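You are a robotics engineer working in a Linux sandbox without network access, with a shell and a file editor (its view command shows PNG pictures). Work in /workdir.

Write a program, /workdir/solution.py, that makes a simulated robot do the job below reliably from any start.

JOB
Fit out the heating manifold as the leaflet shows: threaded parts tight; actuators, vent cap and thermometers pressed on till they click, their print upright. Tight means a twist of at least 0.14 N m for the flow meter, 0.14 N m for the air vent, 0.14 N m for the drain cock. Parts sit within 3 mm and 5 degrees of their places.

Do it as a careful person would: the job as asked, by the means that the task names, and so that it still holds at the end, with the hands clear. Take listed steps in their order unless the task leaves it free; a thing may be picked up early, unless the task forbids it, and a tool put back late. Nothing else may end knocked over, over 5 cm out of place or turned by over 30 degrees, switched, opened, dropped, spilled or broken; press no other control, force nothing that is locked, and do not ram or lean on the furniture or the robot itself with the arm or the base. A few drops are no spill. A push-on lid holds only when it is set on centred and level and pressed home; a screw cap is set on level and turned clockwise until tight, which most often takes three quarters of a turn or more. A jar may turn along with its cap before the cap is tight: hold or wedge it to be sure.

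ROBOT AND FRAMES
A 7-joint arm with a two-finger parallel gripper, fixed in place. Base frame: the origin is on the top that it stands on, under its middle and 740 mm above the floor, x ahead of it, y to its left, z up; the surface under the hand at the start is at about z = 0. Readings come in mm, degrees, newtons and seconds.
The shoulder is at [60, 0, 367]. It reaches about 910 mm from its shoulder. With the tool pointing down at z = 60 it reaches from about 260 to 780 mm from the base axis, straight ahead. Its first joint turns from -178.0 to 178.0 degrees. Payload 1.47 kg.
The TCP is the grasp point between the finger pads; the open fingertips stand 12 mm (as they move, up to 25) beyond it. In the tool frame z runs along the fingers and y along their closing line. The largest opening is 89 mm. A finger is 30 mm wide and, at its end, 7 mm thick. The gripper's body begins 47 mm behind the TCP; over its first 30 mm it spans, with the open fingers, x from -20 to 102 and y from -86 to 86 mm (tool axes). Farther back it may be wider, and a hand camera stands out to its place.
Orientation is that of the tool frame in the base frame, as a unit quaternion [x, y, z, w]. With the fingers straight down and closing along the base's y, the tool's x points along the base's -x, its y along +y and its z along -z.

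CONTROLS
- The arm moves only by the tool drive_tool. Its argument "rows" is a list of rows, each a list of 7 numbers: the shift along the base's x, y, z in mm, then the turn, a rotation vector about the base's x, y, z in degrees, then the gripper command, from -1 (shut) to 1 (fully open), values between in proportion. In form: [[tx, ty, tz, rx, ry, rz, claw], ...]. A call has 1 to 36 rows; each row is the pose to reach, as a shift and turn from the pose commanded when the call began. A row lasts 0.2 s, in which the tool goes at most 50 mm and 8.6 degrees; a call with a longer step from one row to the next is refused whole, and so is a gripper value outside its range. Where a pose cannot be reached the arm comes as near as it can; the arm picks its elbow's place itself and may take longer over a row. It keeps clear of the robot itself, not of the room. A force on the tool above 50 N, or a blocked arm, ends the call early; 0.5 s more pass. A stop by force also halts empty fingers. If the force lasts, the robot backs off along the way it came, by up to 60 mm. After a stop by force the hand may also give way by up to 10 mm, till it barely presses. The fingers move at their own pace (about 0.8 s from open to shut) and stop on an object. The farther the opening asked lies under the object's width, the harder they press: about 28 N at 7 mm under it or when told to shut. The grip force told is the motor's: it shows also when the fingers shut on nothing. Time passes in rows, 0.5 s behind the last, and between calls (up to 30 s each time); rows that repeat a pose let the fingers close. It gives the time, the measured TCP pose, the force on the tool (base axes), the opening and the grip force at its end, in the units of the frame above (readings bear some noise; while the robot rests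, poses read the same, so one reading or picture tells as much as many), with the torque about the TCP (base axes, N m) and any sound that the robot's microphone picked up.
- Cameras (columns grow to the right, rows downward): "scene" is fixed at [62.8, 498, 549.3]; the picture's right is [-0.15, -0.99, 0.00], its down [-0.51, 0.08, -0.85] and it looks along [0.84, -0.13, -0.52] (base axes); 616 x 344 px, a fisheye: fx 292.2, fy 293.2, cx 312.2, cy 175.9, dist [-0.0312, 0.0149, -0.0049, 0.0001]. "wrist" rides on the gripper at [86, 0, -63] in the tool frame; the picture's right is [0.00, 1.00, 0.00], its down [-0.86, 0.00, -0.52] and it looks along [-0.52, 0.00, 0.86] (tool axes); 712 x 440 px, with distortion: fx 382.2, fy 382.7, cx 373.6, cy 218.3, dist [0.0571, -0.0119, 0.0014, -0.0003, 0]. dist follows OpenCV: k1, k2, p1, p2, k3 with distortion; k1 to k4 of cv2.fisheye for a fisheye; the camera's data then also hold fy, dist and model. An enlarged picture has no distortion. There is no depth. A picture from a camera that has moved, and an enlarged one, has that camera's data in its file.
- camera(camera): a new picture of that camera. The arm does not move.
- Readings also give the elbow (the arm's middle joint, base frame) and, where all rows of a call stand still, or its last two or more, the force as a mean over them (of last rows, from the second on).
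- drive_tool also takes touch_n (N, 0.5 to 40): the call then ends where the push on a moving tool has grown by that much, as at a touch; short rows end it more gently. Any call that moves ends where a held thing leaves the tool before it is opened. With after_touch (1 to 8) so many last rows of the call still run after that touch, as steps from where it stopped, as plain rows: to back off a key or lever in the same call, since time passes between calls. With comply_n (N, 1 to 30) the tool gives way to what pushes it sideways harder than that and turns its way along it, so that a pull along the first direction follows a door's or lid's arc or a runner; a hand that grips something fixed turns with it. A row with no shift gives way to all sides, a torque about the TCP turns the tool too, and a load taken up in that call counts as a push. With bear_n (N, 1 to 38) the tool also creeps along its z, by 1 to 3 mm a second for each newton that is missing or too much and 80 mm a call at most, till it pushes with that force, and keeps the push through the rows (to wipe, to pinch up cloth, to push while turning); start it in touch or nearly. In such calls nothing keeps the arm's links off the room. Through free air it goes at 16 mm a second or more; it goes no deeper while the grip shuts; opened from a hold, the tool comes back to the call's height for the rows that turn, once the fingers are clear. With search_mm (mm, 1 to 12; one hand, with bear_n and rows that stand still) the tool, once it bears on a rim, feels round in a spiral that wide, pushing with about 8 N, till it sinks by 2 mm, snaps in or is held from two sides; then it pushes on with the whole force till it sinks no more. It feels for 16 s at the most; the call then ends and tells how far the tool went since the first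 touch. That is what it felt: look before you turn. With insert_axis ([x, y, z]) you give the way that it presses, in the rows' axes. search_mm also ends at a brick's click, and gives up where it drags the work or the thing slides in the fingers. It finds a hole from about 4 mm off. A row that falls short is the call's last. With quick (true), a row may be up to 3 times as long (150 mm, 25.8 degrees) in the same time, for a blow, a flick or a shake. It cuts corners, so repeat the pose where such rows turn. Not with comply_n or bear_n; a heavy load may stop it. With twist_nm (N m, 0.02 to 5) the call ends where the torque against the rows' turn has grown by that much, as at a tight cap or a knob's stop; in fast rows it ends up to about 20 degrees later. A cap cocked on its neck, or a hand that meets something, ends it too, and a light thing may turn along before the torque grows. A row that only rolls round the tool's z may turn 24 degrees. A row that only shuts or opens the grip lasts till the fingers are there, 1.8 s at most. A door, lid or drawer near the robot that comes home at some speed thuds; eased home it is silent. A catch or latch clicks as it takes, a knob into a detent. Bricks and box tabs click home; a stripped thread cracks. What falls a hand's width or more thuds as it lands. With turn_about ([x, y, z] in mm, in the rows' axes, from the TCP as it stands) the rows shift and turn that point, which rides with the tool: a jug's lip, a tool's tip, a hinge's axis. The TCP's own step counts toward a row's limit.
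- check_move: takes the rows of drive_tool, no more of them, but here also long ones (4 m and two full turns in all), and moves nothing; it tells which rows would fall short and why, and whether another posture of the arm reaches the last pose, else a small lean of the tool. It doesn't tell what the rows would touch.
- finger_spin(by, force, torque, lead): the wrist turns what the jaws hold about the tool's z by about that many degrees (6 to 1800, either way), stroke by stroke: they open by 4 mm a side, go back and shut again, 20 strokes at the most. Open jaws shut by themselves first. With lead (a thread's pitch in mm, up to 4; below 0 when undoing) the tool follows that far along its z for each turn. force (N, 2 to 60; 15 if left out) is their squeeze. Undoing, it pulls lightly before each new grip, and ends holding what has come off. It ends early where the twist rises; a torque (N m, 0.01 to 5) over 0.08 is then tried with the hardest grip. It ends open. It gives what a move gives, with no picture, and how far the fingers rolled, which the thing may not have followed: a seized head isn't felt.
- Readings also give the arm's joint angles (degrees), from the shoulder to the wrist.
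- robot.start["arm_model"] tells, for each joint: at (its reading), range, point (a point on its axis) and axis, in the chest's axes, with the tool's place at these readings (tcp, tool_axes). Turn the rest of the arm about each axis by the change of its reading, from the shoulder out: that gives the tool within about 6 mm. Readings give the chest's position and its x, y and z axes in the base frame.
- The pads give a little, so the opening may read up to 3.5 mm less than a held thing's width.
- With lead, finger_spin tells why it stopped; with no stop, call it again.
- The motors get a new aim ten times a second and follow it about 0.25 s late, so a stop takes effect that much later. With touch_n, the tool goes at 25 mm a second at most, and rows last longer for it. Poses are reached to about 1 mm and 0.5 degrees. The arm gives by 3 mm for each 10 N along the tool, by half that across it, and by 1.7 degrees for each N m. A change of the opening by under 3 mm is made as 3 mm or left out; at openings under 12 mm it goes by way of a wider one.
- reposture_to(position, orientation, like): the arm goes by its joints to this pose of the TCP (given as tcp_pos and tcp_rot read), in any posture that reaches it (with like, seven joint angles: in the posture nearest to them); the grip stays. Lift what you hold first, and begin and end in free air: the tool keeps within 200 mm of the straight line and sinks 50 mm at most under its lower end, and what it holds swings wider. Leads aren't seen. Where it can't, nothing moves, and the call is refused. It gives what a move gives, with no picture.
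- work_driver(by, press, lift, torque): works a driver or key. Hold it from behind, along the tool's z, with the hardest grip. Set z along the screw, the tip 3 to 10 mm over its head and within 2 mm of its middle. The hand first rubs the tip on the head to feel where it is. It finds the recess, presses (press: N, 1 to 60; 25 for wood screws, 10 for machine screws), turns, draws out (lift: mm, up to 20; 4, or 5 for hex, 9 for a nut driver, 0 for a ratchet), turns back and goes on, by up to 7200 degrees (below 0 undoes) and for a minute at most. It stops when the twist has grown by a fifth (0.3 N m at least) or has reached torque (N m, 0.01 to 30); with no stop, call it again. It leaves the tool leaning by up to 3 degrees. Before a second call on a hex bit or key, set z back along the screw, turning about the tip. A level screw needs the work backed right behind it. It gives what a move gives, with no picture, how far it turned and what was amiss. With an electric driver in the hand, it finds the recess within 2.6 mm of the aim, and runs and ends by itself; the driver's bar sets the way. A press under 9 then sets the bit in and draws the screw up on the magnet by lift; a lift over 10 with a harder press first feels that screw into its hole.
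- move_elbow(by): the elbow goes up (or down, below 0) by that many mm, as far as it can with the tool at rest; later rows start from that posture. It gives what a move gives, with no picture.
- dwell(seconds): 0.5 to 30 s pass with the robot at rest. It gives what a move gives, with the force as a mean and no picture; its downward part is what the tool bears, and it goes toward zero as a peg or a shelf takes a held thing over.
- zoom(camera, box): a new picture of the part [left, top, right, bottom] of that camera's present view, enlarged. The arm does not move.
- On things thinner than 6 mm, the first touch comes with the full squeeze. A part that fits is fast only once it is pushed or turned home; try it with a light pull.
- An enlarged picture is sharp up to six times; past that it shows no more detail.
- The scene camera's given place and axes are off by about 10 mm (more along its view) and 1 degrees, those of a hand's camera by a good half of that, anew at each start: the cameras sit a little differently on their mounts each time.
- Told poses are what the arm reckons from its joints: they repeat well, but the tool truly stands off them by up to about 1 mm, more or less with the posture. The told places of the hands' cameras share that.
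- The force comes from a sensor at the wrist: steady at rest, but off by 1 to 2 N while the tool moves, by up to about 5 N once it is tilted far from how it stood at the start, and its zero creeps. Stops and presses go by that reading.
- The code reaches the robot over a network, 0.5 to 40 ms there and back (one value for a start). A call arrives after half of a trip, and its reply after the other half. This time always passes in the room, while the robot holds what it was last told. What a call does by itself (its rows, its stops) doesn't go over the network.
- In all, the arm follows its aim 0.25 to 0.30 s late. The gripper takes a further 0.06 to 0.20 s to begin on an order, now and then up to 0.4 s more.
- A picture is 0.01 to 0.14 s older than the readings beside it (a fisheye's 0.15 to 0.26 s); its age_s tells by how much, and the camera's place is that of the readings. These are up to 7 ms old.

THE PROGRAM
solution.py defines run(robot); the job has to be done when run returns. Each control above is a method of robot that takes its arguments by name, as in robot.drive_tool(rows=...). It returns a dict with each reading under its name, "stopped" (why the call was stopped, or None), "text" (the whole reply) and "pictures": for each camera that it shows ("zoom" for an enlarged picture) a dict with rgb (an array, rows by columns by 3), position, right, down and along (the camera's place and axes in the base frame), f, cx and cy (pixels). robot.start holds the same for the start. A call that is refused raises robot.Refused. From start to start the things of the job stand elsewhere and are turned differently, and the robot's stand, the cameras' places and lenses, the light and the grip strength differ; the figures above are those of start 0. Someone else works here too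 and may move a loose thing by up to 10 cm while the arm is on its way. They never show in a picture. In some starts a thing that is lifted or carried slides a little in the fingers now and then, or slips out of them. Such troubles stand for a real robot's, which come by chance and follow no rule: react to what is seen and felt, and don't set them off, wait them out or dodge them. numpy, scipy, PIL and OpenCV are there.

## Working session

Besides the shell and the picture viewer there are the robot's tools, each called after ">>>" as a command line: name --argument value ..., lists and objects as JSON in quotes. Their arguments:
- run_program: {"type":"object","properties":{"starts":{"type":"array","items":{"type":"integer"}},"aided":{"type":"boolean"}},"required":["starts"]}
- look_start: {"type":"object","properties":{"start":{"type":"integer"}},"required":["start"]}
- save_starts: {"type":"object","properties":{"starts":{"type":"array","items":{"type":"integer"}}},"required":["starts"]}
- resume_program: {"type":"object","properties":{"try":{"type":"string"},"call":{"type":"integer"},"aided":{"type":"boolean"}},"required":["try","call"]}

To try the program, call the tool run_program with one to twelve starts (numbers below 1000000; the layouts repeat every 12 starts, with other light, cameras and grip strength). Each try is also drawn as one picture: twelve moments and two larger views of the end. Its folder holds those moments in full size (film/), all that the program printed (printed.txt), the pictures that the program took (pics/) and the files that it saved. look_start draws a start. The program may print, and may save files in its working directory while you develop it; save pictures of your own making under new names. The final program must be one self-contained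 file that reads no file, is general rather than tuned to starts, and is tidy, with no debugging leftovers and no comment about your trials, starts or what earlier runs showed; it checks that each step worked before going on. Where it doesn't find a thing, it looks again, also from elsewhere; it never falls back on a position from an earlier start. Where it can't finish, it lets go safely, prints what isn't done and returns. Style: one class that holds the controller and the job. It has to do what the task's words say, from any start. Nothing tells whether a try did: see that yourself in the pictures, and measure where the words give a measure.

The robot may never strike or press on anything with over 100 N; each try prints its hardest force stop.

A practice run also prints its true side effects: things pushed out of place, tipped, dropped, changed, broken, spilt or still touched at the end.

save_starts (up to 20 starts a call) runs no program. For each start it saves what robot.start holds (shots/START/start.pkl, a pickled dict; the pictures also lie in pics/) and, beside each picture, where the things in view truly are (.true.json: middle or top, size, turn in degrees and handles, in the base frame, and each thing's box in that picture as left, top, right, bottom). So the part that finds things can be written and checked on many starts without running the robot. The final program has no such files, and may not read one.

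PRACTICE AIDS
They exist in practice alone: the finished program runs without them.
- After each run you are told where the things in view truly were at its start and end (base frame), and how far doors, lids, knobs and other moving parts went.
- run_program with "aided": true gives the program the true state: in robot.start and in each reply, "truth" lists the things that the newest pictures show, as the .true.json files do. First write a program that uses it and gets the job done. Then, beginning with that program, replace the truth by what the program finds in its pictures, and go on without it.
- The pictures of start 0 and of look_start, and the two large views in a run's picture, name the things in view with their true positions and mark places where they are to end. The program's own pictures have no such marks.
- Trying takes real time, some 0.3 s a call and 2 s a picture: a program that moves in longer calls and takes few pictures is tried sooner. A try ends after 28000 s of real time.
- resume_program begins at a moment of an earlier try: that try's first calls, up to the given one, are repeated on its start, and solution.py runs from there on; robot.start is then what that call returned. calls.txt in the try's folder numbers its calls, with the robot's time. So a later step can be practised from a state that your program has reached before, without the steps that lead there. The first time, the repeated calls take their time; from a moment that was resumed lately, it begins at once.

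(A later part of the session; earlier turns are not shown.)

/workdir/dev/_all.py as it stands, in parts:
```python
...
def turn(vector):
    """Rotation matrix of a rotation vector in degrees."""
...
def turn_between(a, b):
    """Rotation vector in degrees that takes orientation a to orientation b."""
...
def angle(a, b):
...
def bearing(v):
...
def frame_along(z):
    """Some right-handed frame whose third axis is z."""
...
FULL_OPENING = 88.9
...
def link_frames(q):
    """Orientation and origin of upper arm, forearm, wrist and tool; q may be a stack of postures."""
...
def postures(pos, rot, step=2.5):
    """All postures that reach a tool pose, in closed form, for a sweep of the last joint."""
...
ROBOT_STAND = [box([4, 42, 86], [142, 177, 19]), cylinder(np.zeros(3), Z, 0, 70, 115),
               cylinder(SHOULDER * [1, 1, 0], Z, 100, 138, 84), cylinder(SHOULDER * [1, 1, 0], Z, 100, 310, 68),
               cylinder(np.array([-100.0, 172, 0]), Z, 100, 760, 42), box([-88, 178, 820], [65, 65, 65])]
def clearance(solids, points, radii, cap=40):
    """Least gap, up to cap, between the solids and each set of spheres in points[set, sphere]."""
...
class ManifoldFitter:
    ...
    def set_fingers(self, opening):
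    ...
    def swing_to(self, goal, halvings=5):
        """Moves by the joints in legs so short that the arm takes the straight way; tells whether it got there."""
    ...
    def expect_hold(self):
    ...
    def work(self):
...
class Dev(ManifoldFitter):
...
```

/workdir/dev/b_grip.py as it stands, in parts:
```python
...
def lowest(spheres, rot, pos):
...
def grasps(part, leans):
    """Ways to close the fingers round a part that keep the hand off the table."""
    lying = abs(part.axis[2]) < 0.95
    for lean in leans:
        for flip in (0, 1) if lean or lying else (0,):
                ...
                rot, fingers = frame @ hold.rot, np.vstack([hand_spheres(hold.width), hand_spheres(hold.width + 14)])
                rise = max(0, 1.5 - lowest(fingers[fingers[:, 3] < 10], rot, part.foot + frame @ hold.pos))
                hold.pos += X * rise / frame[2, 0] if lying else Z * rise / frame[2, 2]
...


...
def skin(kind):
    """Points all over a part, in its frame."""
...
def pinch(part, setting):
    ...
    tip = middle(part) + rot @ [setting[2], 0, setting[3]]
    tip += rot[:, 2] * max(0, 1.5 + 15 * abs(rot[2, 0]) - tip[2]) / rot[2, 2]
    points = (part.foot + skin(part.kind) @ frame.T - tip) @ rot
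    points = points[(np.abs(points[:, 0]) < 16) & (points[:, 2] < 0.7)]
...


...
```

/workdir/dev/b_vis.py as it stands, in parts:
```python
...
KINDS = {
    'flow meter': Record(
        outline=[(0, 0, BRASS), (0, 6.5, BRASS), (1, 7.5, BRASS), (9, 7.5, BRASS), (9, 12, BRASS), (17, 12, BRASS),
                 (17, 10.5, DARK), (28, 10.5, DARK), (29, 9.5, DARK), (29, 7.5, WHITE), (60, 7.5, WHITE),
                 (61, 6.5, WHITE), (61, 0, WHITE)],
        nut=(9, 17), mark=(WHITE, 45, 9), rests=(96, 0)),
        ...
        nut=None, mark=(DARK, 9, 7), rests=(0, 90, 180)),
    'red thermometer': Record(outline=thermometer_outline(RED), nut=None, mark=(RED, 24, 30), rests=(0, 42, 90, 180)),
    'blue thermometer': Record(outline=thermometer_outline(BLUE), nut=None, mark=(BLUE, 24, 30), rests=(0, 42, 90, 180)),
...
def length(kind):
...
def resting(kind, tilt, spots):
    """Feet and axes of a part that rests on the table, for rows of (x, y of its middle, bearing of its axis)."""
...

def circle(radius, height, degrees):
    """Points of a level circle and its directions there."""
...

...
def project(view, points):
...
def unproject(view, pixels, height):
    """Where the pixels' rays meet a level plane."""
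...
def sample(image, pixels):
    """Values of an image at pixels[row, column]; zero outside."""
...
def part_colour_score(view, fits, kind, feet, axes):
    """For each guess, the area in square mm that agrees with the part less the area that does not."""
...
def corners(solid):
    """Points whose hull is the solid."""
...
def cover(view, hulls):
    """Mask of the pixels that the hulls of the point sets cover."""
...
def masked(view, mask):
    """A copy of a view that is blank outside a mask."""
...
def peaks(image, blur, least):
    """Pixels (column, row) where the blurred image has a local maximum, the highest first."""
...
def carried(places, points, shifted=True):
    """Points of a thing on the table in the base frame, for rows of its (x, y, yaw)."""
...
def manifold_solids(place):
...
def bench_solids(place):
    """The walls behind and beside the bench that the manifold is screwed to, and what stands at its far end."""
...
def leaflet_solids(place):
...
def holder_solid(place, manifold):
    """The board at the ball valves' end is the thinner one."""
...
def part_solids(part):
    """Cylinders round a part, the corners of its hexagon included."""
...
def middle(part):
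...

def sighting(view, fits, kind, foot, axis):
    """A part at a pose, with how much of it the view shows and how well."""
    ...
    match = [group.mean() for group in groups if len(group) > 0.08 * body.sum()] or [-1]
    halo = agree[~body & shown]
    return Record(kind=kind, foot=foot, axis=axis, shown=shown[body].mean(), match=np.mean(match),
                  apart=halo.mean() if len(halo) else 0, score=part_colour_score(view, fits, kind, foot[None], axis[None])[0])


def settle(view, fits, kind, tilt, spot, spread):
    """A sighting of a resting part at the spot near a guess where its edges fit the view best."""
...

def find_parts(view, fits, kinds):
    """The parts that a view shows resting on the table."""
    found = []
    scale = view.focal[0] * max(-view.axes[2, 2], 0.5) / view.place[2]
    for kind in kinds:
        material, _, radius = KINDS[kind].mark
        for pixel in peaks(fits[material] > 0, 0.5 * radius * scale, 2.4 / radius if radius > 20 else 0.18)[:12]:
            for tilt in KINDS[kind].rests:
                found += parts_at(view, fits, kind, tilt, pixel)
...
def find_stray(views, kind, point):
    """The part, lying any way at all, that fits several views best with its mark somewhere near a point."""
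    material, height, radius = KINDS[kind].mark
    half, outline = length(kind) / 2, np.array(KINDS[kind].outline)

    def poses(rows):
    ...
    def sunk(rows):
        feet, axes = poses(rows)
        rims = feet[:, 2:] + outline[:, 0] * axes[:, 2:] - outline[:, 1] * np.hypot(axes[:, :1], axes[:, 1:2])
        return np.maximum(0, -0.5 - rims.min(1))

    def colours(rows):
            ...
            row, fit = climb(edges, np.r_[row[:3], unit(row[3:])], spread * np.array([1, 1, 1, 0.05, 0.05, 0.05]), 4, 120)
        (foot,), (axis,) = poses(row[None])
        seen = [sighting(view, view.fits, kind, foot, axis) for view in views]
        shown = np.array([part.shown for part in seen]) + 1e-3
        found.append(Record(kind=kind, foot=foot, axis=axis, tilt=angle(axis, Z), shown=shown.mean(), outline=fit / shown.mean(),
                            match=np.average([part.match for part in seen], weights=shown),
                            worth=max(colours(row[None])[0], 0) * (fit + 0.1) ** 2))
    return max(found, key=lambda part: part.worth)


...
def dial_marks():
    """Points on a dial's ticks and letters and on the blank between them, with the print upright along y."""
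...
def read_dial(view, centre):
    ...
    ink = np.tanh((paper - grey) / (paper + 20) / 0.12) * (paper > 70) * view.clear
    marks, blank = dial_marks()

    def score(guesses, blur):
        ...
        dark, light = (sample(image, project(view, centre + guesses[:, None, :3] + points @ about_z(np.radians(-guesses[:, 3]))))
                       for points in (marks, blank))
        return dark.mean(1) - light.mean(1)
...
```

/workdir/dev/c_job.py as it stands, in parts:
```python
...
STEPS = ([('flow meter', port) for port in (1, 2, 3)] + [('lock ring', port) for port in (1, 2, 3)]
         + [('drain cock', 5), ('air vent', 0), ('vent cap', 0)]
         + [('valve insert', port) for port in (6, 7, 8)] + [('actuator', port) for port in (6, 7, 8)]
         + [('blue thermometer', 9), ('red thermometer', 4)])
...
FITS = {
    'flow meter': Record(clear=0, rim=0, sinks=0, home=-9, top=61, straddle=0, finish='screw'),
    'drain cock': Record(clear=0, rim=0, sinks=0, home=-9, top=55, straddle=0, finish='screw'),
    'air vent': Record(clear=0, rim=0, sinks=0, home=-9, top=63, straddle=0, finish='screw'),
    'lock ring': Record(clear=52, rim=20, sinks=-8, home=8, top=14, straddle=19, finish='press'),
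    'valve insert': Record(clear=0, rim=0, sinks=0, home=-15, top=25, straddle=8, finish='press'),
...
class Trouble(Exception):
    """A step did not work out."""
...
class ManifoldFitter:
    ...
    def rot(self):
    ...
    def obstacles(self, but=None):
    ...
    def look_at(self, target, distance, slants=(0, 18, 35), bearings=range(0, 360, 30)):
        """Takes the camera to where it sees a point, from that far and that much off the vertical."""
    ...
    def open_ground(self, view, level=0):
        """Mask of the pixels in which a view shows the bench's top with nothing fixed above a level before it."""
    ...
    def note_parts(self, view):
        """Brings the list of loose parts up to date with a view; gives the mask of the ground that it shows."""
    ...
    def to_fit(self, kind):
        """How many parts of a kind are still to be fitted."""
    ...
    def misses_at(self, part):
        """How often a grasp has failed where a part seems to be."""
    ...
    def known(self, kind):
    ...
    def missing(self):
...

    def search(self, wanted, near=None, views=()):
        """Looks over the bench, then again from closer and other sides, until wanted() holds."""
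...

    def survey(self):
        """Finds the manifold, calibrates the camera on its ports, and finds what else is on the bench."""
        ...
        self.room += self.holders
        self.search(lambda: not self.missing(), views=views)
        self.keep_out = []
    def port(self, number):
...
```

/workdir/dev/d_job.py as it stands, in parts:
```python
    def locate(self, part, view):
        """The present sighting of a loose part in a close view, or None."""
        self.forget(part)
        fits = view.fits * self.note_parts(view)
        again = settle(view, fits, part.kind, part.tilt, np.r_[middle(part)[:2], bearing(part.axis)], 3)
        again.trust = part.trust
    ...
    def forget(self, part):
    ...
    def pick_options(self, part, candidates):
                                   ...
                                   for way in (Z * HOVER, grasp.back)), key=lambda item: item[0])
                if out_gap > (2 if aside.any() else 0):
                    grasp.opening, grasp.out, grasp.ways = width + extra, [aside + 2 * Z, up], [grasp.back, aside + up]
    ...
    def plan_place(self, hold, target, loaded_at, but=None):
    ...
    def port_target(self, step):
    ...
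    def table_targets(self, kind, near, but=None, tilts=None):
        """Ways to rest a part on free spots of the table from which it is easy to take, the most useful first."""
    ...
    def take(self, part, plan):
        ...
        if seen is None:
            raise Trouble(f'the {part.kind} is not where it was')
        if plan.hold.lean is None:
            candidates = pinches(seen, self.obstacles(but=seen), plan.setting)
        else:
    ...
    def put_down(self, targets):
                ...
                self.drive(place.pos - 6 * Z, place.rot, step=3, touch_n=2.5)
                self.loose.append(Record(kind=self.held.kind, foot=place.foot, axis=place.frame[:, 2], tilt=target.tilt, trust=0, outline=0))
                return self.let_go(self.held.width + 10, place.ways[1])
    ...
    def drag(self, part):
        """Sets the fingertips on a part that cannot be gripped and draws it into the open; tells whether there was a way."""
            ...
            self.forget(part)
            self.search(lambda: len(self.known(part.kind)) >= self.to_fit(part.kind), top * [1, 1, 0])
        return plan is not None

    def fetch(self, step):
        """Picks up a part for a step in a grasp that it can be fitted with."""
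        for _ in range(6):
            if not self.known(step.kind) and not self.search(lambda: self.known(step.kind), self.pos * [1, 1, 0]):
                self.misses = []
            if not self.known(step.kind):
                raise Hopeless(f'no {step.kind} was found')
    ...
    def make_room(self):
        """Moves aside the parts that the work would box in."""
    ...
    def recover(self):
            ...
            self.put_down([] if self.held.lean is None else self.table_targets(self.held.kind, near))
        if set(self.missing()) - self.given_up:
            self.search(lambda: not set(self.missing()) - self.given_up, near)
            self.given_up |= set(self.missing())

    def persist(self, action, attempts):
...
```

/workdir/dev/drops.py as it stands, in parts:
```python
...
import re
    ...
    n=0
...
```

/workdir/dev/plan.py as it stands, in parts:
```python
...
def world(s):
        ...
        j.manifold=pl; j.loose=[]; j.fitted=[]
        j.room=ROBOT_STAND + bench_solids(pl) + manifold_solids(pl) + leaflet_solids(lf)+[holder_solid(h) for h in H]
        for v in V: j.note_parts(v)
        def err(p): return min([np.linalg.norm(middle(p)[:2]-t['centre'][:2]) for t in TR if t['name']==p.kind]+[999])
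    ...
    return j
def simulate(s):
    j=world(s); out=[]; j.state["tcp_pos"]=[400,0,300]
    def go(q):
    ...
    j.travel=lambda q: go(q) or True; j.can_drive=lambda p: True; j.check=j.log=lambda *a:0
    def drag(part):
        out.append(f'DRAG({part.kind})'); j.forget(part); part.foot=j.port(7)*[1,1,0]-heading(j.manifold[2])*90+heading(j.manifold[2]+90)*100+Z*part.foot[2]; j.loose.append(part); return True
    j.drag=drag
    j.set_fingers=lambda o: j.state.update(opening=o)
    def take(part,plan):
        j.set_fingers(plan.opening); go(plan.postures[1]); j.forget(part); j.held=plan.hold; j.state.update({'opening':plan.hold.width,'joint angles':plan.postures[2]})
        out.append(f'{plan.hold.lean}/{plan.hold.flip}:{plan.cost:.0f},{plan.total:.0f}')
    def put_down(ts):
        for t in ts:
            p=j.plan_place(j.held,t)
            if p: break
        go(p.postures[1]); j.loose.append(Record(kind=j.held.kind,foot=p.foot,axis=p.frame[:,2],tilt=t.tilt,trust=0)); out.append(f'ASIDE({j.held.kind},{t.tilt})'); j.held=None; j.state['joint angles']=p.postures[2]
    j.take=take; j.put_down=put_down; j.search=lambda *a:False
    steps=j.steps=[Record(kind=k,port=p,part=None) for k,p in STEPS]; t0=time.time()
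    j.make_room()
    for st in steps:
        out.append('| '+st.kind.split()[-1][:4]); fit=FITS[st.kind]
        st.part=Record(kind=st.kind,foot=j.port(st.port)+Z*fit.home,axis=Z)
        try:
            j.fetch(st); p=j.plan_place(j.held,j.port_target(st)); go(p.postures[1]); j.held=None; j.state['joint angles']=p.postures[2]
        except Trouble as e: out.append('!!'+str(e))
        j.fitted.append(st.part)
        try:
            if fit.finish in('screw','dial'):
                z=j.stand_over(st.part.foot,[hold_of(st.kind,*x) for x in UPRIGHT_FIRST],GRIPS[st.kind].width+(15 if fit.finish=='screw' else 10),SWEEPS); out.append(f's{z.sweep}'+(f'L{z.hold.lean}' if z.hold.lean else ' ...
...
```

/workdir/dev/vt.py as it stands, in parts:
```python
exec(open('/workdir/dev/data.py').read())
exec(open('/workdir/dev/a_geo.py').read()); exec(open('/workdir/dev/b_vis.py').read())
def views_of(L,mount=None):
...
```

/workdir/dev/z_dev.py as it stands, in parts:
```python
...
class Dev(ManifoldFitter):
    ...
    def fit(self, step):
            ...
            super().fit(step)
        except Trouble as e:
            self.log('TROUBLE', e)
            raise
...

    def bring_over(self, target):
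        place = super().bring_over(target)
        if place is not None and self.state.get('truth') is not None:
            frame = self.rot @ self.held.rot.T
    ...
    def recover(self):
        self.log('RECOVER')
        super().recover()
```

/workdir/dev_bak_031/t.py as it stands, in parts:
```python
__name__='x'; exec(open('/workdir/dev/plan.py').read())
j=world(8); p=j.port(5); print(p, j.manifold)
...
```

```bash
cd /workdir; export OMP_NUM_THREADS=1; python3 - <<'E'
s=open('dev/b_vis.py').read()
s=s.replace("rests=(0, 42, 90, 180)","rests=(0, 44, 90, 180)")
s=s.replace('''def circle(radius, height, degrees):''','''def underside(kind, feet, axes):
    """The height of a part's lowest point, for one pose or a stack of them."""
    heights, radii, _ = np.array(KINDS[kind].outline).T
    return (feet[..., 2:] + heights * axes[..., 2:] - radii * np.hypot(axes[..., :1], axes[..., 1:2])).min(-1)


def circle(radius, height, degrees):''',1)
s=s.replace('''    half, outline = length(kind) / 2, np.array(KINDS[kind].outline)
''','''    half = length(kind) / 2
''')
s=s.replace('''        feet, axes = poses(rows)
        rims = feet[:, 2:] + outline[:, 0] * axes[:, 2:] - outline[:, 1] * np.hypot(axes[:, :1], axes[:, 1:2])
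        return np.maximum(0, -0.5 - rims.min(1))
''','''        return np.maximum(0, -0.5 - underside(kind, *poses(rows)))
''')
s=s.replace('''        (foot,), (axis,) = poses(row[None])
        seen = [sighting(view, view.fits, kind, foot, axis) for view in views]
        shown = np.array([part.shown for part in seen]) + 1e-3
        found.append(Record(kind=kind, foot=foot, axis=axis, tilt=angle(axis, Z), shown=shown.mean(), outline=fit / shown.mean(),
                            match=np.average([part.match for part in seen], weights=shown),
                            worth=max(colours(row[None])[0], 0) * (fit + 0.1) ** 2))
    return max(found, key=lambda part: part.worth)
''','''        if kind == 'lock ring' and row[5] < 0:
            row[3:] *= -1
        found.append((max(colours(row[None])[0], 1) * (fit + 0.1) ** 2, fit, *poses(row[None])))
    _, fit, (foot,), (axis,) = max(found, key=lambda item: item[0])
    seen = [sighting(view, view.fits, kind, foot, axis) for view in views]
    shown = np.array([part.shown for part in seen]) + 1e-3
    part = loose_part(kind, foot, axis, angle(axis, Z))
    part.outline = fit / max(shown.mean(), 0.4)
    part.worth = part.outline + 0.25 * np.average([part.match for part in seen], weights=shown)
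    return part
''')
s=s.replace('''def sighting(view, fits, kind, foot, axis):''','''def loose_part(kind, foot, axis, tilt=None):
    """A stray part does not simply rest on the table; an examined one has been looked at from several sides."""
    return Record(kind=kind, foot=foot, axis=axis, tilt=tilt, trust=0, outline=0, stray=False, examined=False)


def sighting(view, fits, kind, foot, axis):''')
s=s.replace('''    halo = agree[~body & shown]
    return Record(kind=kind, foot=foot, axis=axis, shown=shown[body].mean(), match=np.mean(match),
                  apart=halo.mean() if len(halo) else 0, score=part_colour_score(view, fits, kind, foot[None], axis[None])[0])
''','''    halo, part = agree[~body & shown], loose_part(kind, foot, axis)
    part.shown, part.match, part.apart = shown[body].mean(), np.mean(match), halo.mean() if len(halo) else 0
    part.score = part_colour_score(view, fits, kind, foot[None], axis[None])[0]
    return part
''')
s=s.replace('''def find_parts(view, fits, kinds):
    """The parts that a view shows resting on the table."""
    found = []
    scale = view.focal[0] * max(-view.axes[2, 2], 0.5) / view.place[2]
    for kind in kinds:
        material, _, radius = KINDS[kind].mark
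        for pixel in peaks(fits[material] > 0, 0.5 * radius * scale, 2.4 / radius if radius > 20 else 0.18)[:12]:
''','''def marks(view, fits, kind):
    """The pixels at which a view may show the mark of a kind of part."""
    material, _, radius = KINDS[kind].mark
    scale = view.focal[0] * max(-view.axes[2, 2], 0.5) / view.place[2]
    return peaks(fits[material] > 0, 0.5 * radius * scale, 2.4 / radius if radius > 20 else 0.18)[:12]


def find_parts(view, fits, kinds):
    """The parts that a view shows resting on the table."""
    found = []
    for kind in kinds:
        for pixel in marks(view, fits, kind):
''')
s=s.replace("marks, blank = dial_marks()","inked, blank = dial_marks()").replace("for points in (marks, blank))","for points in (inked, blank))")
open('dev/b_vis.py','w').write(s)

s=open('dev/b_grip.py').read()
s=s.replace('''    lying = abs(part.axis[2]) < 0.95
''','''    lying, ground = abs(part.axis[2]) < 0.95, underside(part.kind, part.foot, part.axis)
''')
s=s.replace("rise = max(0, 1.5 - lowest(","rise = max(0, ground + 1.5 - lowest(")
s=s.replace('''    tip += rot[:, 2] * max(0, 1.5 + 15 * abs(rot[2, 0]) - tip[2]) / rot[2, 2]
''','''    tip += rot[:, 2] * max(0, underside(part.kind, part.foot, part.axis) + 1.5 + 15 * abs(rot[2, 0]) - tip[2]) / rot[2, 2]
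''')
open('dev/b_grip.py','w').write(s)

s=open('dev/c_job.py').read()
old=s[s.index("    def search(self, wanted"):s.index("    def survey(self):")]
new='''    def unexplained(self, view):
        """What a view shows on the table and on the low things on it, but for the loose parts that are known."""
        parts = [corners(solid) for part in self.loose for solid in part_solids(part)]
        return masked(view, self.open_ground(view, 17) & ~cover(view, parts))

    def examine(self, kind, point):
        """Looks at a spot from three sides and notes the part that lies there in whatever way; tells whether there is one."""
        views = [self.look_at(point, 190, (25, 15, 35, 5), side + np.array([0, 30, -30]))
                 or self.look_at(point, 290, (25, 40, 10, 55), side + np.array([0, 25, -25, 50, -50])) for side in (0, 120, 240)]
        views = [self.unexplained(view) for view in views if view is not None]
        part = find_stray(views, kind, point) if views else None
        if part is None or part.worth < 0.42:
            return False
        rest = min(KINDS[kind].rests, key=lambda tilt: abs(tilt - part.tilt))
        part.examined, part.trust = True, 1
        part.stray = abs(rest - part.tilt) > 6 or underside(kind, part.foot, part.axis) > 2.5
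        if not part.stray:
            (part.foot,), (part.axis,) = resting(kind, rest, np.array([[*middle(part)[:2], bearing(part.axis)]]))
            part.tilt, part.trust = rest, 0.1
        self.loose.append(part)
        return True

    def look_for_strays(self, kind, views):
        """Examines the spots at which the views show something most like a missing part."""
        leads, tried = [], []
        for view in map(self.unexplained, views):
            for point in unproject(view, marks(view, view.fits, kind)[:6], 20):
                part = find_stray([view], kind, point)
                leads += [(part.worth, point)] * int(part.worth > 0.2)
        for _, point in sorted(leads, key=lambda lead: -lead[0]):
            if kind in self.missing() and len(tried) < 5 and all(np.linalg.norm(point - other) > 30 for other in tried):
                tried.append(point)
                self.examine(kind, point)

    def search(self, kinds, near=None, views=()):
        """Looks over the bench, then again from closer and other sides, until no part of these kinds is missing."""
        def lacking():
            return [kind for kind in self.missing() if kind in kinds]

        def left_out_by(view):
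            shown = cv2.erode(self.note_parts(view).astype(np.float32), np.ones((5, 5)))
            shown[:25] = shown[-25:] = shown[:, :25] = shown[:, -25:] = 0
            return unseen[(sample(shown, project(view, unseen)[None])[0] < 0.5)
                          | (np.linalg.norm(unseen - view.place, axis=1) > 1.4 * distance)] if len(unseen) else unseen

        cells = carried(self.manifold, np.mgrid[-350:390:20, -580:581:20, 12:13].reshape(3, -1).T)[0]
        cells = cells[clearance(self.room, cells[:, None], np.array([6.0])) > 0]
        centre = self.manifold * [1, 1, 0] if near is None else near
        for distance, slants in ((440, (0, 18, 35, -18)), (300, (22, -15, 40, 0))):
            unseen, views = cells, list(views)
            for view in views:
                unseen = left_out_by(view)
            for _ in range(16):
                if not lacking() or len(unseen) < 3:
                    break
                crowd = np.exp(-(np.linalg.norm(unseen[:, None] - unseen, axis=2) / (0.3 * distance)) ** 2).sum(1)
                target = unseen[(crowd * np.exp(-np.linalg.norm(unseen - centre, axis=1) / 250)).argmax()]
                view = self.look_at(target, distance, slants)
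                unseen = unseen[np.linalg.norm(unseen - target, axis=1) > 50]
                if view is not None:
                    unseen = left_out_by(view)
                    views.append(view)
            if lacking():
                views += filter(None, [self.look_at(place, 250, (0, 10)) for place in self.hiding_places()])
            for kind in lacking():
                self.look_for_strays(kind, views)
            views = ()

    def hiding_places(self):
        """The holders, and the two halves of the channel between the bars."""
        return [holder[:3] for holder in self.holders] + list(carried(self.manifold, np.array([[0, 85, 15], [0, -85, 15]]))[0])

'''
s=s.replace(old,new)
s=s.replace("self.search(lambda: not self.missing(), views=views)","self.search(KINDS, views=views)")
open('dev/c_job.py','w').write(s)

s=open('dev/d_job.py').read()
s=s.replace('''        self.forget(part)
        fits = view.fits * self.note_parts(view)
''','''        if part.stray:
            now = sighting(view, view.fits * self.open_ground(view, 17), part.kind, part.foot, part.axis)
            if now.shown < 0.4 or now.match > -0.2:
                return part
        self.forget(part)
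        fits = view.fits * self.note_parts(view)
''')
s=s.replace("again = settle(view, fits, part.kind, part.tilt,","again = settle(view, fits, part.kind, part.tilt,")
s=s.replace('''            raise Trouble(f'the {part.kind} is not where it was')
''','''            raise Trouble(f'the {part.kind} is not where it was')
        seen.examined = False
''')
s=s.replace("if out_gap > (2 if aside.any() else 0):","if out_gap > (2 if aside.any() else -1.5 * part.stray):")
s=s.replace("self.loose.append(Record(kind=self.held.kind, foot=place.foot, axis=place.frame[:, 2], tilt=target.tilt, trust=0, outline=0))","self.loose.append(loose_part(self.held.kind, place.foot, place.frame[:, 2], target.tilt))")
s=s.replace("self.search(lambda: len(self.known(part.kind)) >= self.to_fit(part.kind), top * [1, 1, 0])","self.search([part.kind], top * [1, 1, 0])")
s=s.replace('''    def fetch(self, step):
        """Picks up a part for a step in a grasp that it can be fitted with."""
        for _ in range(6):
            if not self.known(step.kind) and not self.search(lambda: self.known(step.kind), self.pos * [1, 1, 0]):
                self.misses = []
''','''    def check_doubtful(self, kind):
        """Examines the parts of a kind that may be propped up on something, or that the fingers have missed twice."""
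        for part in self.known(kind):
            points = part.foot + skin(kind) @ frame_along(part.axis).T
            touches = clearance(self.obstacles(but=part), points[None], np.zeros(len(points)))[0] < 3
            if not part.examined and (touches or part.stray or self.misses_at(part) > 1):
                self.forget(part)
                if not self.examine(kind, part.foot + part.axis * KINDS[kind].mark[1]) and not part.stray:
                    part.examined = True
                    self.loose.append(part)

    def fetch(self, step):
        """Picks up a part for a step in a grasp that it can be fitted with."""
        for _ in range(6):
            self.check_doubtful(step.kind)
            if not self.known(step.kind):
                self.search([step.kind], self.pos * [1, 1, 0])
                self.check_doubtful(step.kind)
            if not self.known(step.kind):
                self.misses = []
''')
s=s.replace('''        if set(self.missing()) - self.given_up:
            self.search(lambda: not set(self.missing()) - self.given_up, near)
            self.given_up |= set(self.missing())
''','''        self.search(set(KINDS) - self.given_up, near)
        self.given_up |= set(self.missing())
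''')
open('dev/d_job.py','w').write(s)

s=open('dev/plan.py').read()
s=s.replace("    j.room=ROBOT_STAND + bench_solids(pl) + manifold_solids(pl) + leaflet_solids(lf)+[holder_solid(h) for h in H]\n    return j","    j.holders=[holder_solid(h,pl) for h in H]; j.room=ROBOT_STAND + bench_solids(pl) + manifold_solids(pl) + leaflet_solids(lf)+j.holders\n    for p in j.loose: p.stray=False; p.examined=True\n    return j")
s=s.replace("def simulate(s):\n    j=world(s); out=[];","def simulate(s,j=None,only=None):\n    j=j or world(s); out=[];")
s=s.replace("j.plan_place(j.held,t)","j.plan_place(j.held,t,j.joints)").replace("j.plan_place(j.held,j.port_target(st))","j.plan_place(j.held,j.port_target(st),j.joints)")
s=s.replace("j.loose.append(Record(kind=j.held.kind,foot=p.foot,axis=p.frame[:,2],tilt=t.tilt,trust=0));","j.loose.append(loose_part(j.held.kind,p.foot,p.frame[:,2],t.tilt)); j.check_doubtful=lambda k:0;")
s=s.replace("        for t in ts:","        for t in chain(ts,j.table_targets(j.held.kind,link_frames(j.joints)[3][1]*[1,1,0],tilts=[j.held.tilt])):").replace("j.held=plan.hold;","j.held=plan.hold; j.held.tilt=part.tilt;")
s=s.replace("    j.make_room()\n    for st in steps:\n","    if only is None: j.make_room()\n    for k,st in enumerate(steps):\n        if only is not None and k!=only:\n            if k<only: j.fitted.append(Record(kind=st.kind,foot=j.port(st.port)+Z*FITS[st.kind].home,axis=Z))\n            continue\n")
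s=s.replace("        j.fitted.append(st.part)\n","        j.fitted.append(st.part)\n        if only is not None: break\n")
s=s.replace("    def drag(part):\n","    def drag(part):\n        if only is not None:\n            j.look_at=j.snap=lambda *a:1; j.locate=lambda p,v:p; j.drive=lambda *a,**k:0; W=[]; j.nudge=lambda w,**k: W.append(w)\n            if not Dev.drag(j,part): return False\n            out.append(f'DRAG({np.linalg.norm(W[1]):.0f})'); part.foot=part.foot+W[1]; j.loose.append(part); return True\n")
open('dev/plan.py','w').write(s)
E
cat > dev/t3.py <<'E'
__name__='x'; exec(open('/workdir/dev/plan.py').read()); exec(open('/workdir/dev/drops.py').read().split('\n',1)[1])
import copy
for n,run,j0,kind,t,over,close in samples():
    if n%2!=int(sys.argv[1]) or not len(close) or (len(sys.argv)>2 and str(n) not in sys.argv[2:]): continue
    j=copy.copy(j0); j.loose=[]; j.fitted=[]; j.barred=[]; j.state=dict(j0.state); j.keep_out=[]
    V=iter([shot(run,i,j.holders) for i in close]); j.look_at=lambda *a:next(V,None)
    if not j.examine(kind,np.array(t['centre'],float)+5): print(n,kind,'not seen'); continue
    p=j.loose[0]
    simulate(f"{n} z{t['centre'][2]:.0f} t{p.tilt:.0f} {'stray'*int(p.stray)} {((middle(p)-j.manifold*[1,1,0])@turn(Z*j.manifold[2]))[:2].round()}",j,max(k for k,s in enumerate(STEPS) if s[0]==kind))
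E
(python3 dev/t3.py 0 > v/o0.txt 2>&1 & python3 dev/t3.py 1 > v/o1.txt 2>&1; wait); sort -n v/o0.txt v/o1.txt | cut -c1-200
```

```text
0 z17 t88  [ -12. -144.] 4s | vent None/None:34,153 ASIDE(air vent,88) 45/1:26,181
1 z11 t96  [173. 145.] 1s | mete 55/0:21,251
3 z23 t96 stray [ 33. 355.] 1s | mete 105/1:62,236 ASIDE(flow meter,96) 55/0:21,259
4 z30 t87 stray [ -62. -223.] 1s | cock 105/0:53,188 ASIDE(drain cock,87) 65/0:10,116
5 z23 t2 stray [ -35. -242.] 1s | cap 15/0:49,145
6 z20 t90  [ 23. 218.] 4s | actu None/None:8,119 ASIDE(actuator,90) 55/0:8,196
7 z27 t1 stray [ 21. 273.] 2s | inse 0/0:14,123
8 z20 t90  [158. -90.] 1s | actu 65/0:21,195
10 z15 t90  [ -6. 192.] 1s | ring 90/0:14,110 ASIDE(lock ring,90) 55/1:30,247
11 z10 t9 stray [ 1. 67.] 1s | ring 0/0:33,141
12 z14 t30 stray [-45. 343.] 2s | ring 15/0:37,186
13 z11 t96  [  60. -349.] 0s | mete 55/0:21,239
14 z15 t180  [ 63. 492.] 2s | ther 120/0:36,310 ASIDE(red thermometer,90) 55/0:18,188
15 z22 t79 stray [ 14. 387.] 1s | inse 65/0:53,309
16 z10 t74  [ 23. -38.] 3s | inse !!the hand cannot get at the valve insert
17 z56 t79 stray [-2. 79.] 2s | vent 90/0:64,192 ASIDE(air vent,88) 75/0:22,186
18 z8 t75 stray [116. 323.] 1s | cap 65/0:15,167
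19 z23 t53 stray [  4. 343.] 2s | ther 55/0:34,149
20 z12 t44  [  1. 134.] 4s | ther None/None:0,161 ASIDE(blue thermometer,44) 0/0:0,238
21 z10 t15 stray [ -5. 118.] 6s | ring None/None:48,186 ASIDE(lock ring,14.547667816209168) 0/0:0,143
22 z10 t74  [-199.   93.] 1s | inse 90/0:52,203 ASIDE(valve insert,90) 65/0:21,138
23 z23 t1 stray [ -15. -281.] 2s | ring 15/0:46,122
24 z12 t90 stray [   1. -108.] 3s | mete None/None:26,173 ASIDE(flow meter,89.85911063223602) 65/0:14,224
25 z47 t2 stray [ -46. -338.] 1s | mete 0/0:15,152
26 z36 t90 stray [ -91. -284.] 1s | actu 45/0:24,215
27 z10 t74  [  56. -339.] 1s | inse 65/0:32,237
28 z14 t87  [84. 19.] 3s | cock None/None:42,217 ASIDE(drain cock,87) 75/0:26,178
29 z9 t8 stray [-14.  63.] 6s | ring None/None:63,210 ASIDE(lock ring,8.033243472450907) 0/0:0,140
```

```bash
cd /workdir; export OMP_NUM_THREADS=1
cat > dev/e10.py <<'E'


class Dropper(Dev):
    chance = 1.0

    def set_in(self, step):
        rng = np.random.default_rng(int(abs(self.mount[0] * 1e4)) + self.calls)
        if not hasattr(step, 'dropped') and rng.random() < self.chance:
            step.dropped = True
            place = self.plan_place(self.held, self.port_target(step), self.joints)
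            route = place and (self.route(place.postures[1], 22) or self.route(place.postures[1], 9))
            if route:
                way = [self.joints] + route
                Q = np.vstack([np.linspace(a, b, 60) for a, b in zip(way, way[1:])]); leg = np.repeat(np.arange(len(way) - 1), 60)
                R, P = link_frames(Q)[3]
                keep = [0]
                for k in range(len(Q)):
                    if np.linalg.norm(P[k] - P[keep[-1]]) > 25 or np.linalg.norm(turn_between(R[keep[-1]], R[k])) > 6: keep.append(k)
                i = max(0, int(rng.random() * len(keep)) - 2)
                for q in way[1:leg[keep[i]] + 1] + [Q[keep[i]]]: self.swing_to(q)
                ks = (keep[i + 1:i + 5] + [keep[-1]] * 4)[:4]
                op = 2 * (self.held.width + 8) / FULL_OPENING - 1
                self.call('drive_tool', rows=[[*(P[k] - self.pos).tolist(), *turn_between(self.rot, R[k]).tolist(), -1 if n < 1 else op] for n, k in enumerate(ks)])
                self.call('dwell', seconds=1); self.set_fingers(0)
                self.log('DROP', step.kind, P[ks[1]]); self.check('dropped')
                self.expect_hold()
        super().set_in(step)


def run(robot):
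    Dropper(robot).work()
E
python3 - <<'E'
s=open('/workdir/dev/z_dev.py').read()
s=s.replace('''    def bring_over(self, target):''','''    def examine(self, kind, point):
        self.watch = kind
        found = super().examine(kind, point)
        self.log('EXAMINE', kind, point, found and (middle(self.loose[-1]), round(self.loose[-1].tilt), bool(self.loose[-1].stray), round(self.loose[-1].worth, 2)))
        return found

    def drag(self, part):
        self.log('DRAG', part.kind, middle(part))
        return super().drag(part)

    def bring_over(self, target):''')
s=s.replace("        except Trouble as e:\n            self.log('TROUBLE', e)","        except (Trouble, self.robot.Refused) as e:\n            self.log('TROUBLE', e)")
s=s.replace("""        self.log('RECOVER')
        super().recover()""","""        self.log('RECOVER')
        try:
            super().recover()
        except (Trouble, self.robot.Refused) as e:
            self.log('TROUBLE in recover', e)
            raise""")
s=s.replace("""        if place is not None and self.state.get('truth') is not None:""","""        if place is not None and self.state.get('truth') is not None and False:""")
s+='''

_print = print
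def print(*a, **k):
    if k or not a or a[0] != 'trouble:':
        _print(*a, **k)
'''
open('/workdir/dev/z_dev.py','w').write(s)
E
cat > ev <<'E'
#!/bin/bash
# ev RUN [width]: events of a run
d=$(ls -d /workdir/runs/$1* | tail -1)
grep -a "^CHECK\|^TAKE\|^TROUBLE\|^DROP\|^EXAMINE\|^DRAG\|passed its limit" $d/log.txt | grep -v "set_in\|dropped" | sed 's/np.float64//g; s/array//g; s/ \+/ /g; s/\[ /[/g; s/\.[0-9] / /g; s/\.[0-9]\]/]/g; s/\. / /g; s/\.\]/]/g' | cut -c1-${2:-110}
E
chmod +x ev; ./m e10
```

```text
(no output)
```

>>> run_program --starts '[1,2]' --aided true

```text
start 1: the program ran to its end; ended at 2825 s after 1675 calls; force stops 2, the hardest at 115 N; side effects: mf insert2 on the floor; mf insert2 does not stay where it was left; picture: runs/037_start1/film.png
truly, at the start (base frame, mm): lock ring middle [660.0, 202.0, 7.0], turned -86.0 degrees; valve insert middle [107.0, -468.0, 15.0], turned 148.0 degrees; lock ring middle [575.0, 282.0, 7.0], turned -37.0 degrees; valve insert middle [155.0, -243.0, 15.0], turned -32.0 degrees; lock ring middle [287.0, 58.0, 7.0], turned -70.0 degrees; flow meter middle [442.0, 203.0, 11.0], turned 75.0 degrees; valve actuator middle [-127.0, -200.0, 20.0], turned 145.0 degrees; flow meter middle [289.0, 272.0, 11.0], turned -77.0 degrees; valve actuator middle [215.0, -389.0, 20.0], turned -78.0 degrees; flow meter middle [328.0, 219.0, 11.0], turned 60.0 degrees; valve actuator middle [256.0, -295.0, 20.0], turned -148.0 degrees; red thermometer middle [91.0, -372.0, 15.0], turned -91.0 degrees; blue thermometer middle [-124.0, -348.0, 15.0], turned -172.0 degrees; air vent middle [388.0, 84.0, 17.0], turned 152.0 degrees; vent cap middle [448.0, -52.0, 7.0], turned -167.0 degrees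; drain cock middle [194.0, 238.0, 14.0], turned -169.0 degrees
truly, at the end (base frame, mm): lock ring middle [577.0, 283.0, 7.0], turned -37.0 degrees; lock ring middle [251.0, -194.0, 83.0], turned 100.0 degrees; flow meter middle [272.0, -120.0, 11.0], turned -7.0 degrees; valve actuator middle [132.0, -441.0, 20.0], turned -45.0 degrees; flow meter middle [474.0, 45.0, 23.0], turned -92.0 degrees; valve actuator middle [215.0, -389.0, 20.0], turned -78.0 degrees; flow meter middle [250.0, -194.0, 90.0], turned -13.0 degrees; valve actuator middle [182.0, -126.0, 89.0], turned -8.0 degrees; red thermometer middle [378.0, -67.0, 73.0], turned -134.0 degrees; blue thermometer middle [310.0, 1.0, 73.0], turned -135.0 degrees; air vent middle [208.0, -236.0, 91.0], turned -14.0 degrees; vent cap middle [208.0, -236.0, 121.0], turned 152.0 degrees; drain cock middle [140.0, -168.0, 87.0], turned -65.0 degrees; leaflet middle [484.0, -281.0, 133.0], turned -135.0 degrees; meter holder middle [510.0, 105.0, 6.0], turned -135.0 degrees
not done: flow meter at port 2: the hand cannot get at the flow meter
not done: flow meter at port 3: the hand cannot get at the flow meter
not done: lock ring at port 2: the part under it is not fitted
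not done: lock ring at port 3: the part under it is not fitted
not done: valve insert at port 7: no valve insert was found
not done: valve insert at port 8: no valve insert was found
not done: actuator at port 7: the part under it is not fitted
not done: actuator at port 8: the part under it is not fitted
9 of 17 parts fitted and checked

start 2: the program ran to its end; ended at 3820 s after 2252 calls; force stops 0; side effects: none; picture: runs/037_start2/film.png
truly, at the start (base frame, mm): lock ring middle [401.0, 488.0, 7.0], turned 137.0 degrees; valve insert middle [415.0, 118.0, 15.0], turned -84.0 degrees; lock ring middle [33.0, 383.0, 7.0], turned 162.0 degrees; lock ring middle [103.0, 636.0, 7.0], turned 112.0 degrees; valve insert middle [453.0, -194.0, 15.0], turned 26.0 degrees; flow meter middle [57.0, 258.0, 11.0], turned 82.0 degrees; valve actuator middle [336.0, 22.0, 20.0], turned -51.0 degrees; flow meter middle [106.0, 359.0, 11.0], turned -78.0 degrees; valve actuator middle [332.0, -150.0, 27.0], turned -114.0 degrees; flow meter middle [69.0, 447.0, 11.0], turned -31.0 degrees; valve actuator middle [411.0, -106.0, 20.0], turned -57.0 degrees; red thermometer middle [368.0, 171.0, 15.0], turned -73.0 degrees; blue thermometer middle [228.0, -250.0, 15.0], turned 27.0 degrees; air vent middle [289.0, 718.0, 17.0], turned 61.0 degrees; drain cock middle [410.0, 384.0, 14.0], turned -97.0 degrees; leaflet middle [561.0, 202.0, 133.0], turned -88.0 degrees
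truly, at the end (base frame, mm): lock ring middle [314.0, 200.0, 83.0], turned -160.0 degrees; lock ring middle [314.0, 140.0, 83.0], turned -174.0 degrees; valve insert middle [684.0, 810.0, -4.0], turned 180.0 degrees; lock ring middle [103.0, 636.0, 7.0], turned 112.0 degrees; flow meter middle [271.0, 108.0, 28.0], turned -12.0 degrees; valve actuator middle [336.0, 22.0, 20.0], turned -51.0 degrees; flow meter middle [314.0, 140.0, 90.0], turned 71.0 degrees; valve actuator middle [218.0, 140.0, 89.0], turned 172.0 degrees; flow meter middle [314.0, 200.0, 90.0], turned -110.0 degrees; valve actuator middle [153.0, 157.0, 20.0], turned -60.0 degrees; red thermometer middle [314.0, 320.0, 73.0], turned -90.0 degrees; blue thermometer middle [218.0, 320.0, 73.0], turned -90.0 degrees; air vent middle [314.0, 80.0, 91.0], turned 173.0 degrees; vent cap middle [314.0, 80.0, 121.0], turned 162.0 degrees; drain cock middle [218.0, 80.0, 87.0], turned 145.0 degrees; leaflet middle [562.0, 202.0, 133.0], turned -88.0 degrees
not done: flow meter at port 3: the hand cannot get at the flow meter
not done: lock ring at port 3: the part under it is not fitted
not done: valve insert at port 7: no valve insert was found
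not done: valve insert at port 8: no valve insert was found
not done: actuator at port 7: the part under it is not fitted
not done: actuator at port 8: the part under it is not fitted
11 of 17 parts fitted and checked
```

```bash
cd /workdir
grep -a -n "passed its limit" runs/037_start1/log.txt | cut -c1-330; ./ev 037_start1 100 | head -150
```

```text
399:311 t=566 drive {'touch_n': 15, 'n': 21, 'last': [-42.5, -42.4, 0.0, 0.0, 0.0, 0.0, -1.0]} p [ 247.1 -122.    49. ] F [0.5, 1.8, -0.1] T [-0.27, 0.09, 0.01] w 0.0 g 21.7 | stopped in row 17: the force on the tool passed its limit at 50 N (the readings are from after the stop); the commanded pose is now the measured one 
1833:1395 t=2456 repos [ 10  10 -22 155 138 -20 -39] p [ 240.4 -161.   116.6] F [24.8, 25.1, 11.7] T [0.27, -0.27, 0.87] w 49.2 g 9.5 | the force on the tool passed its limit at 115 N (the readings are from after the stop); the commanded pose is now the measured one stopped: the force on the tool passed its limit at 115 N (the r
1834:TROUBLE a move was stopped: the force on the tool passed its limit at 115 N (the readings are from after the stop); the commanded pose is now the measured one
CHECK 35 make_room
TAKE actuator [256 -295 20 ] [8 5 0 ] lean 105 0 cost 32
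CHECK 52 flow meter 1
TAKE flow meter [288 270 10] [2 -9 -1 ] lean 55 1 cost 25
DROP flow meter [451 90 136]
TROUBLE the flow meter slipped out of the fingers
EXAMINE flow meter [202 -166 20 ] False
EXAMINE flow meter [320 -45 20 ] False
EXAMINE flow meter [262 4 20 ] False
EXAMINE flow meter [260 -241 20 ] False
EXAMINE flow meter [175 -179 20 ] (([203.4, -194 , 18]), 89, True, (0.5))
CHECK 143 flow meter 1
TAKE flow meter [327 219 10] [5 8 -1 ] lean 65 1 cost 21
CHECK 225 flow meter 2
TAKE flow meter [443 199 10] [2 9 -1 ] lean 65 1 cost 21
DROP flow meter [313 -131 195]
TROUBLE the flow meter slipped out of the fingers
CHECK 243 flow meter 2
TAKE valve insert [154 -240 14] [0 0 10] lean 0 0 cost 5
DRAG flow meter [203 -194 18]
DRAG flow meter [291 -85 10]
DRAG flow meter [203 -194 18]
DRAG flow meter [280 -97 10]
DRAG flow meter [203 -194 18]
DRAG flow meter [275 -111 10]
311 t=566 drive {'touch_n': 15, 'n': 21, 'last': [-42.5, -42.4, 0.0, 0.0, 0.0, 0.0, -1]} p [247 -122
DRAG flow meter [203 -194 18]
DRAG flow meter [251 -140 10]
DRAG flow meter [203 -194 18]
DRAG flow meter [235 -148 10]
TROUBLE the hand cannot get at the flow meter
CHECK 366 flow meter 3
DRAG flow meter [203 -194 18]
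DRAG flow meter [278 -113 10]
DRAG flow meter [203 -194 18]
DRAG flow meter [261 -118 10]
DRAG flow meter [203 -194 18]
DRAG flow meter [280 -117 10]
DRAG flow meter [203 -194 18]
DRAG flow meter [284 -107 10]
EXAMINE flow meter [341 -51 20 ] (([309.8, -40.1, 17 ]), 96, True, (0.52))
TAKE valve insert [275 -98 14] [0 0 10] lean None None cost 19
TROUBLE the valve insert is not where it was
CHECK 478 flow meter 3
TAKE lock ring [287 57 7 ] [0 0 10] lean 0 0 cost 0
DRAG flow meter [203 -194 18]
DRAG flow meter [309 -40 17 ]
TROUBLE the hand cannot get at the flow meter
CHECK 506 lock ring 1
TAKE lock ring [301 321 7 ] [0 0 10] lean 0 0 cost 0
DROP lock ring [404 107 178]
TROUBLE the lock ring slipped out of the fingers
CHECK 523 lock ring 1
TAKE lock ring [544 314 7 ] [0 0 10] lean 0 0 cost 0
CHECK 556 drain cock 5
TAKE drain cock [194 238 13] [9 1 0] lean 55 0 cost 11
TROUBLE row 1 steps farther than a row can; nothing moved
CHECK 575 drain cock 5
TAKE drain cock [259 278 13] [7 -7 0] lean 45 0 cost 11
CHECK 663 air vent 0
EXAMINE air vent [386 81 16] (([388.1, 84.4, 16]), 88, False, (0.7))
TAKE air vent [388 84 16] [-3 -9 0] lean 105 0 cost 64
TAKE air vent [259 278 16] [-5 -8 0] lean 65 0 cost 10
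DROP air vent [192 -239 136 ]
TROUBLE the air vent slipped out of the fingers
CHECK 707 air vent 0
TAKE air vent [341 -231 16] [-9 -2 0] lean 55 0 cost 64
CHECK 789 vent cap 0
TAKE vent cap [448 -53 7 ] [0 0 10] lean 0 0 cost 17
DROP vent cap [329 -192 198]
TROUBLE the vent cap slipped out of the fingers
CHECK 806 vent cap 0
TAKE vent cap [341 -211 7 ] [0 0 10] lean 0 0 cost 8
CHECK 836 valve insert 6
TAKE valve insert [106 -466 14] [0 0 10] lean 30 0 cost 4
DROP valve insert [113 -472 162]
TROUBLE the valve insert slipped out of the fingers
EXAMINE valve insert [135 -132 20 ] False
EXAMINE valve insert [186 -164 20 ] False
EXAMINE valve insert [250 -244 20 ] False
EXAMINE valve insert [385 -114 20 ] False
EXAMINE valve insert [313 -66 20 ] False
EXAMINE valve insert [266 -244 20 ] False
EXAMINE valve insert [136 -121 20 ] False
EXAMINE valve insert [348 11 20 ] False
EXAMINE valve insert [310 -55 20 ] False
EXAMINE valve insert [187 -164 20 ] False
CHECK 1001 valve insert 6
TAKE valve insert [408 299 14] [0 0 10] lean 15 0 cost 5
CHECK 1056 valve insert 7
TAKE valve insert [103 -537 14] [0 0 10] lean 30 0 cost 4
DROP valve insert [259 -169 352]
TROUBLE the valve insert slipped out of the fingers
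CHECK 1072 valve insert 7
EXAMINE valve insert [311 -57 20 ] False
EXAMINE valve insert [187 -163 20 ] False
EXAMINE valve insert [144 -119 20 ] False
EXAMINE valve insert [264 7 20 ] False
EXAMINE valve insert [259 -239 20 ] False
EXAMINE valve insert [325 -43 20 ] False
EXAMINE valve insert [188 -164 20 ] False
EXAMINE valve insert [142 -125 20 ] False
EXAMINE valve insert [265 8 20 ] False
EXAMINE valve insert [109 -255 20 ] False
TROUBLE no valve insert was found
CHECK 1234 valve insert 8
EXAMINE valve insert [187 -164 20 ] False
EXAMINE valve insert [266 8 20 ] False
EXAMINE valve insert [309 -54 20 ] False
EXAMINE valve insert [252 -241 20 ] False
EXAMINE valve insert [388 -117 20 ] False
EXAMINE valve insert [187 -164 20 ] False
EXAMINE valve insert [309 -55 20 ] False
EXAMINE valve insert [135 -119 20 ] False
EXAMINE valve insert [-290 -254 20 ] False
EXAMINE valve insert [189 -200 20 ] False
TROUBLE no valve insert was found
CHECK 1393 actuator 6
TAKE actuator [-126 -198 20 ] [8 -5 0 ] lean 45 0 cost 7
1395 t=2456 repos [10 10 -22 155 138 -20 -39] p [240 -161 116] F [24.8, 25.1, 11] T [0.27, -0.27, 0.
TROUBLE a move was stopped: the force on the tool passed its limit at 115 N (the readings are from a
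CHECK 1397 actuator 6
TAKE actuator [-126 -198 20 ] [8 -5 0 ] lean 45 0 cost 7
DROP actuator [15 -484 160]
TROUBLE the actuator slipped out of the fingers
CHECK 1414 actuator 6
TAKE actuator [-269 -245 20 ] [7 -7 0 ] lean 45 0 cost 7
CHECK 1445 blue thermometer 9
TAKE blue thermometer [-123 -347 14] [0 0 10] lean 0 0 cost 0
DROP blue thermometer [304 -161 161]
TROUBLE the blue thermometer slipped out of the fingers
CHECK 1472 blue thermometer 9
TAKE blue thermometer [377 -195 14] [0 0 -10] lean None None cost 0
TAKE blue thermometer [407 299 14] [-0 -0 -10] lean 120 0 cost 36
TAKE blue thermometer [407 299 19] [5 -8 0 ] lean 65 0 cost 10
CHECK 1546 red thermometer 4
TAKE red thermometer [90 -373 14] [0 0 10] lean 0 0 cost 0
DROP red thermometer [303 -247 123]
TROUBLE the red thermometer slipped out of the fingers
CHECK 1565 red thermometer 4
TAKE red thermometer [325 -189 14] [0 0 -10] lean None None cost 7
TAKE red thermometer [407 299 14] [-0 -0 -10] lean 120 0 cost 36
TAKE red thermometer [407 299 19] [-10 -0 0 ] lean 55 0 cost 18
```

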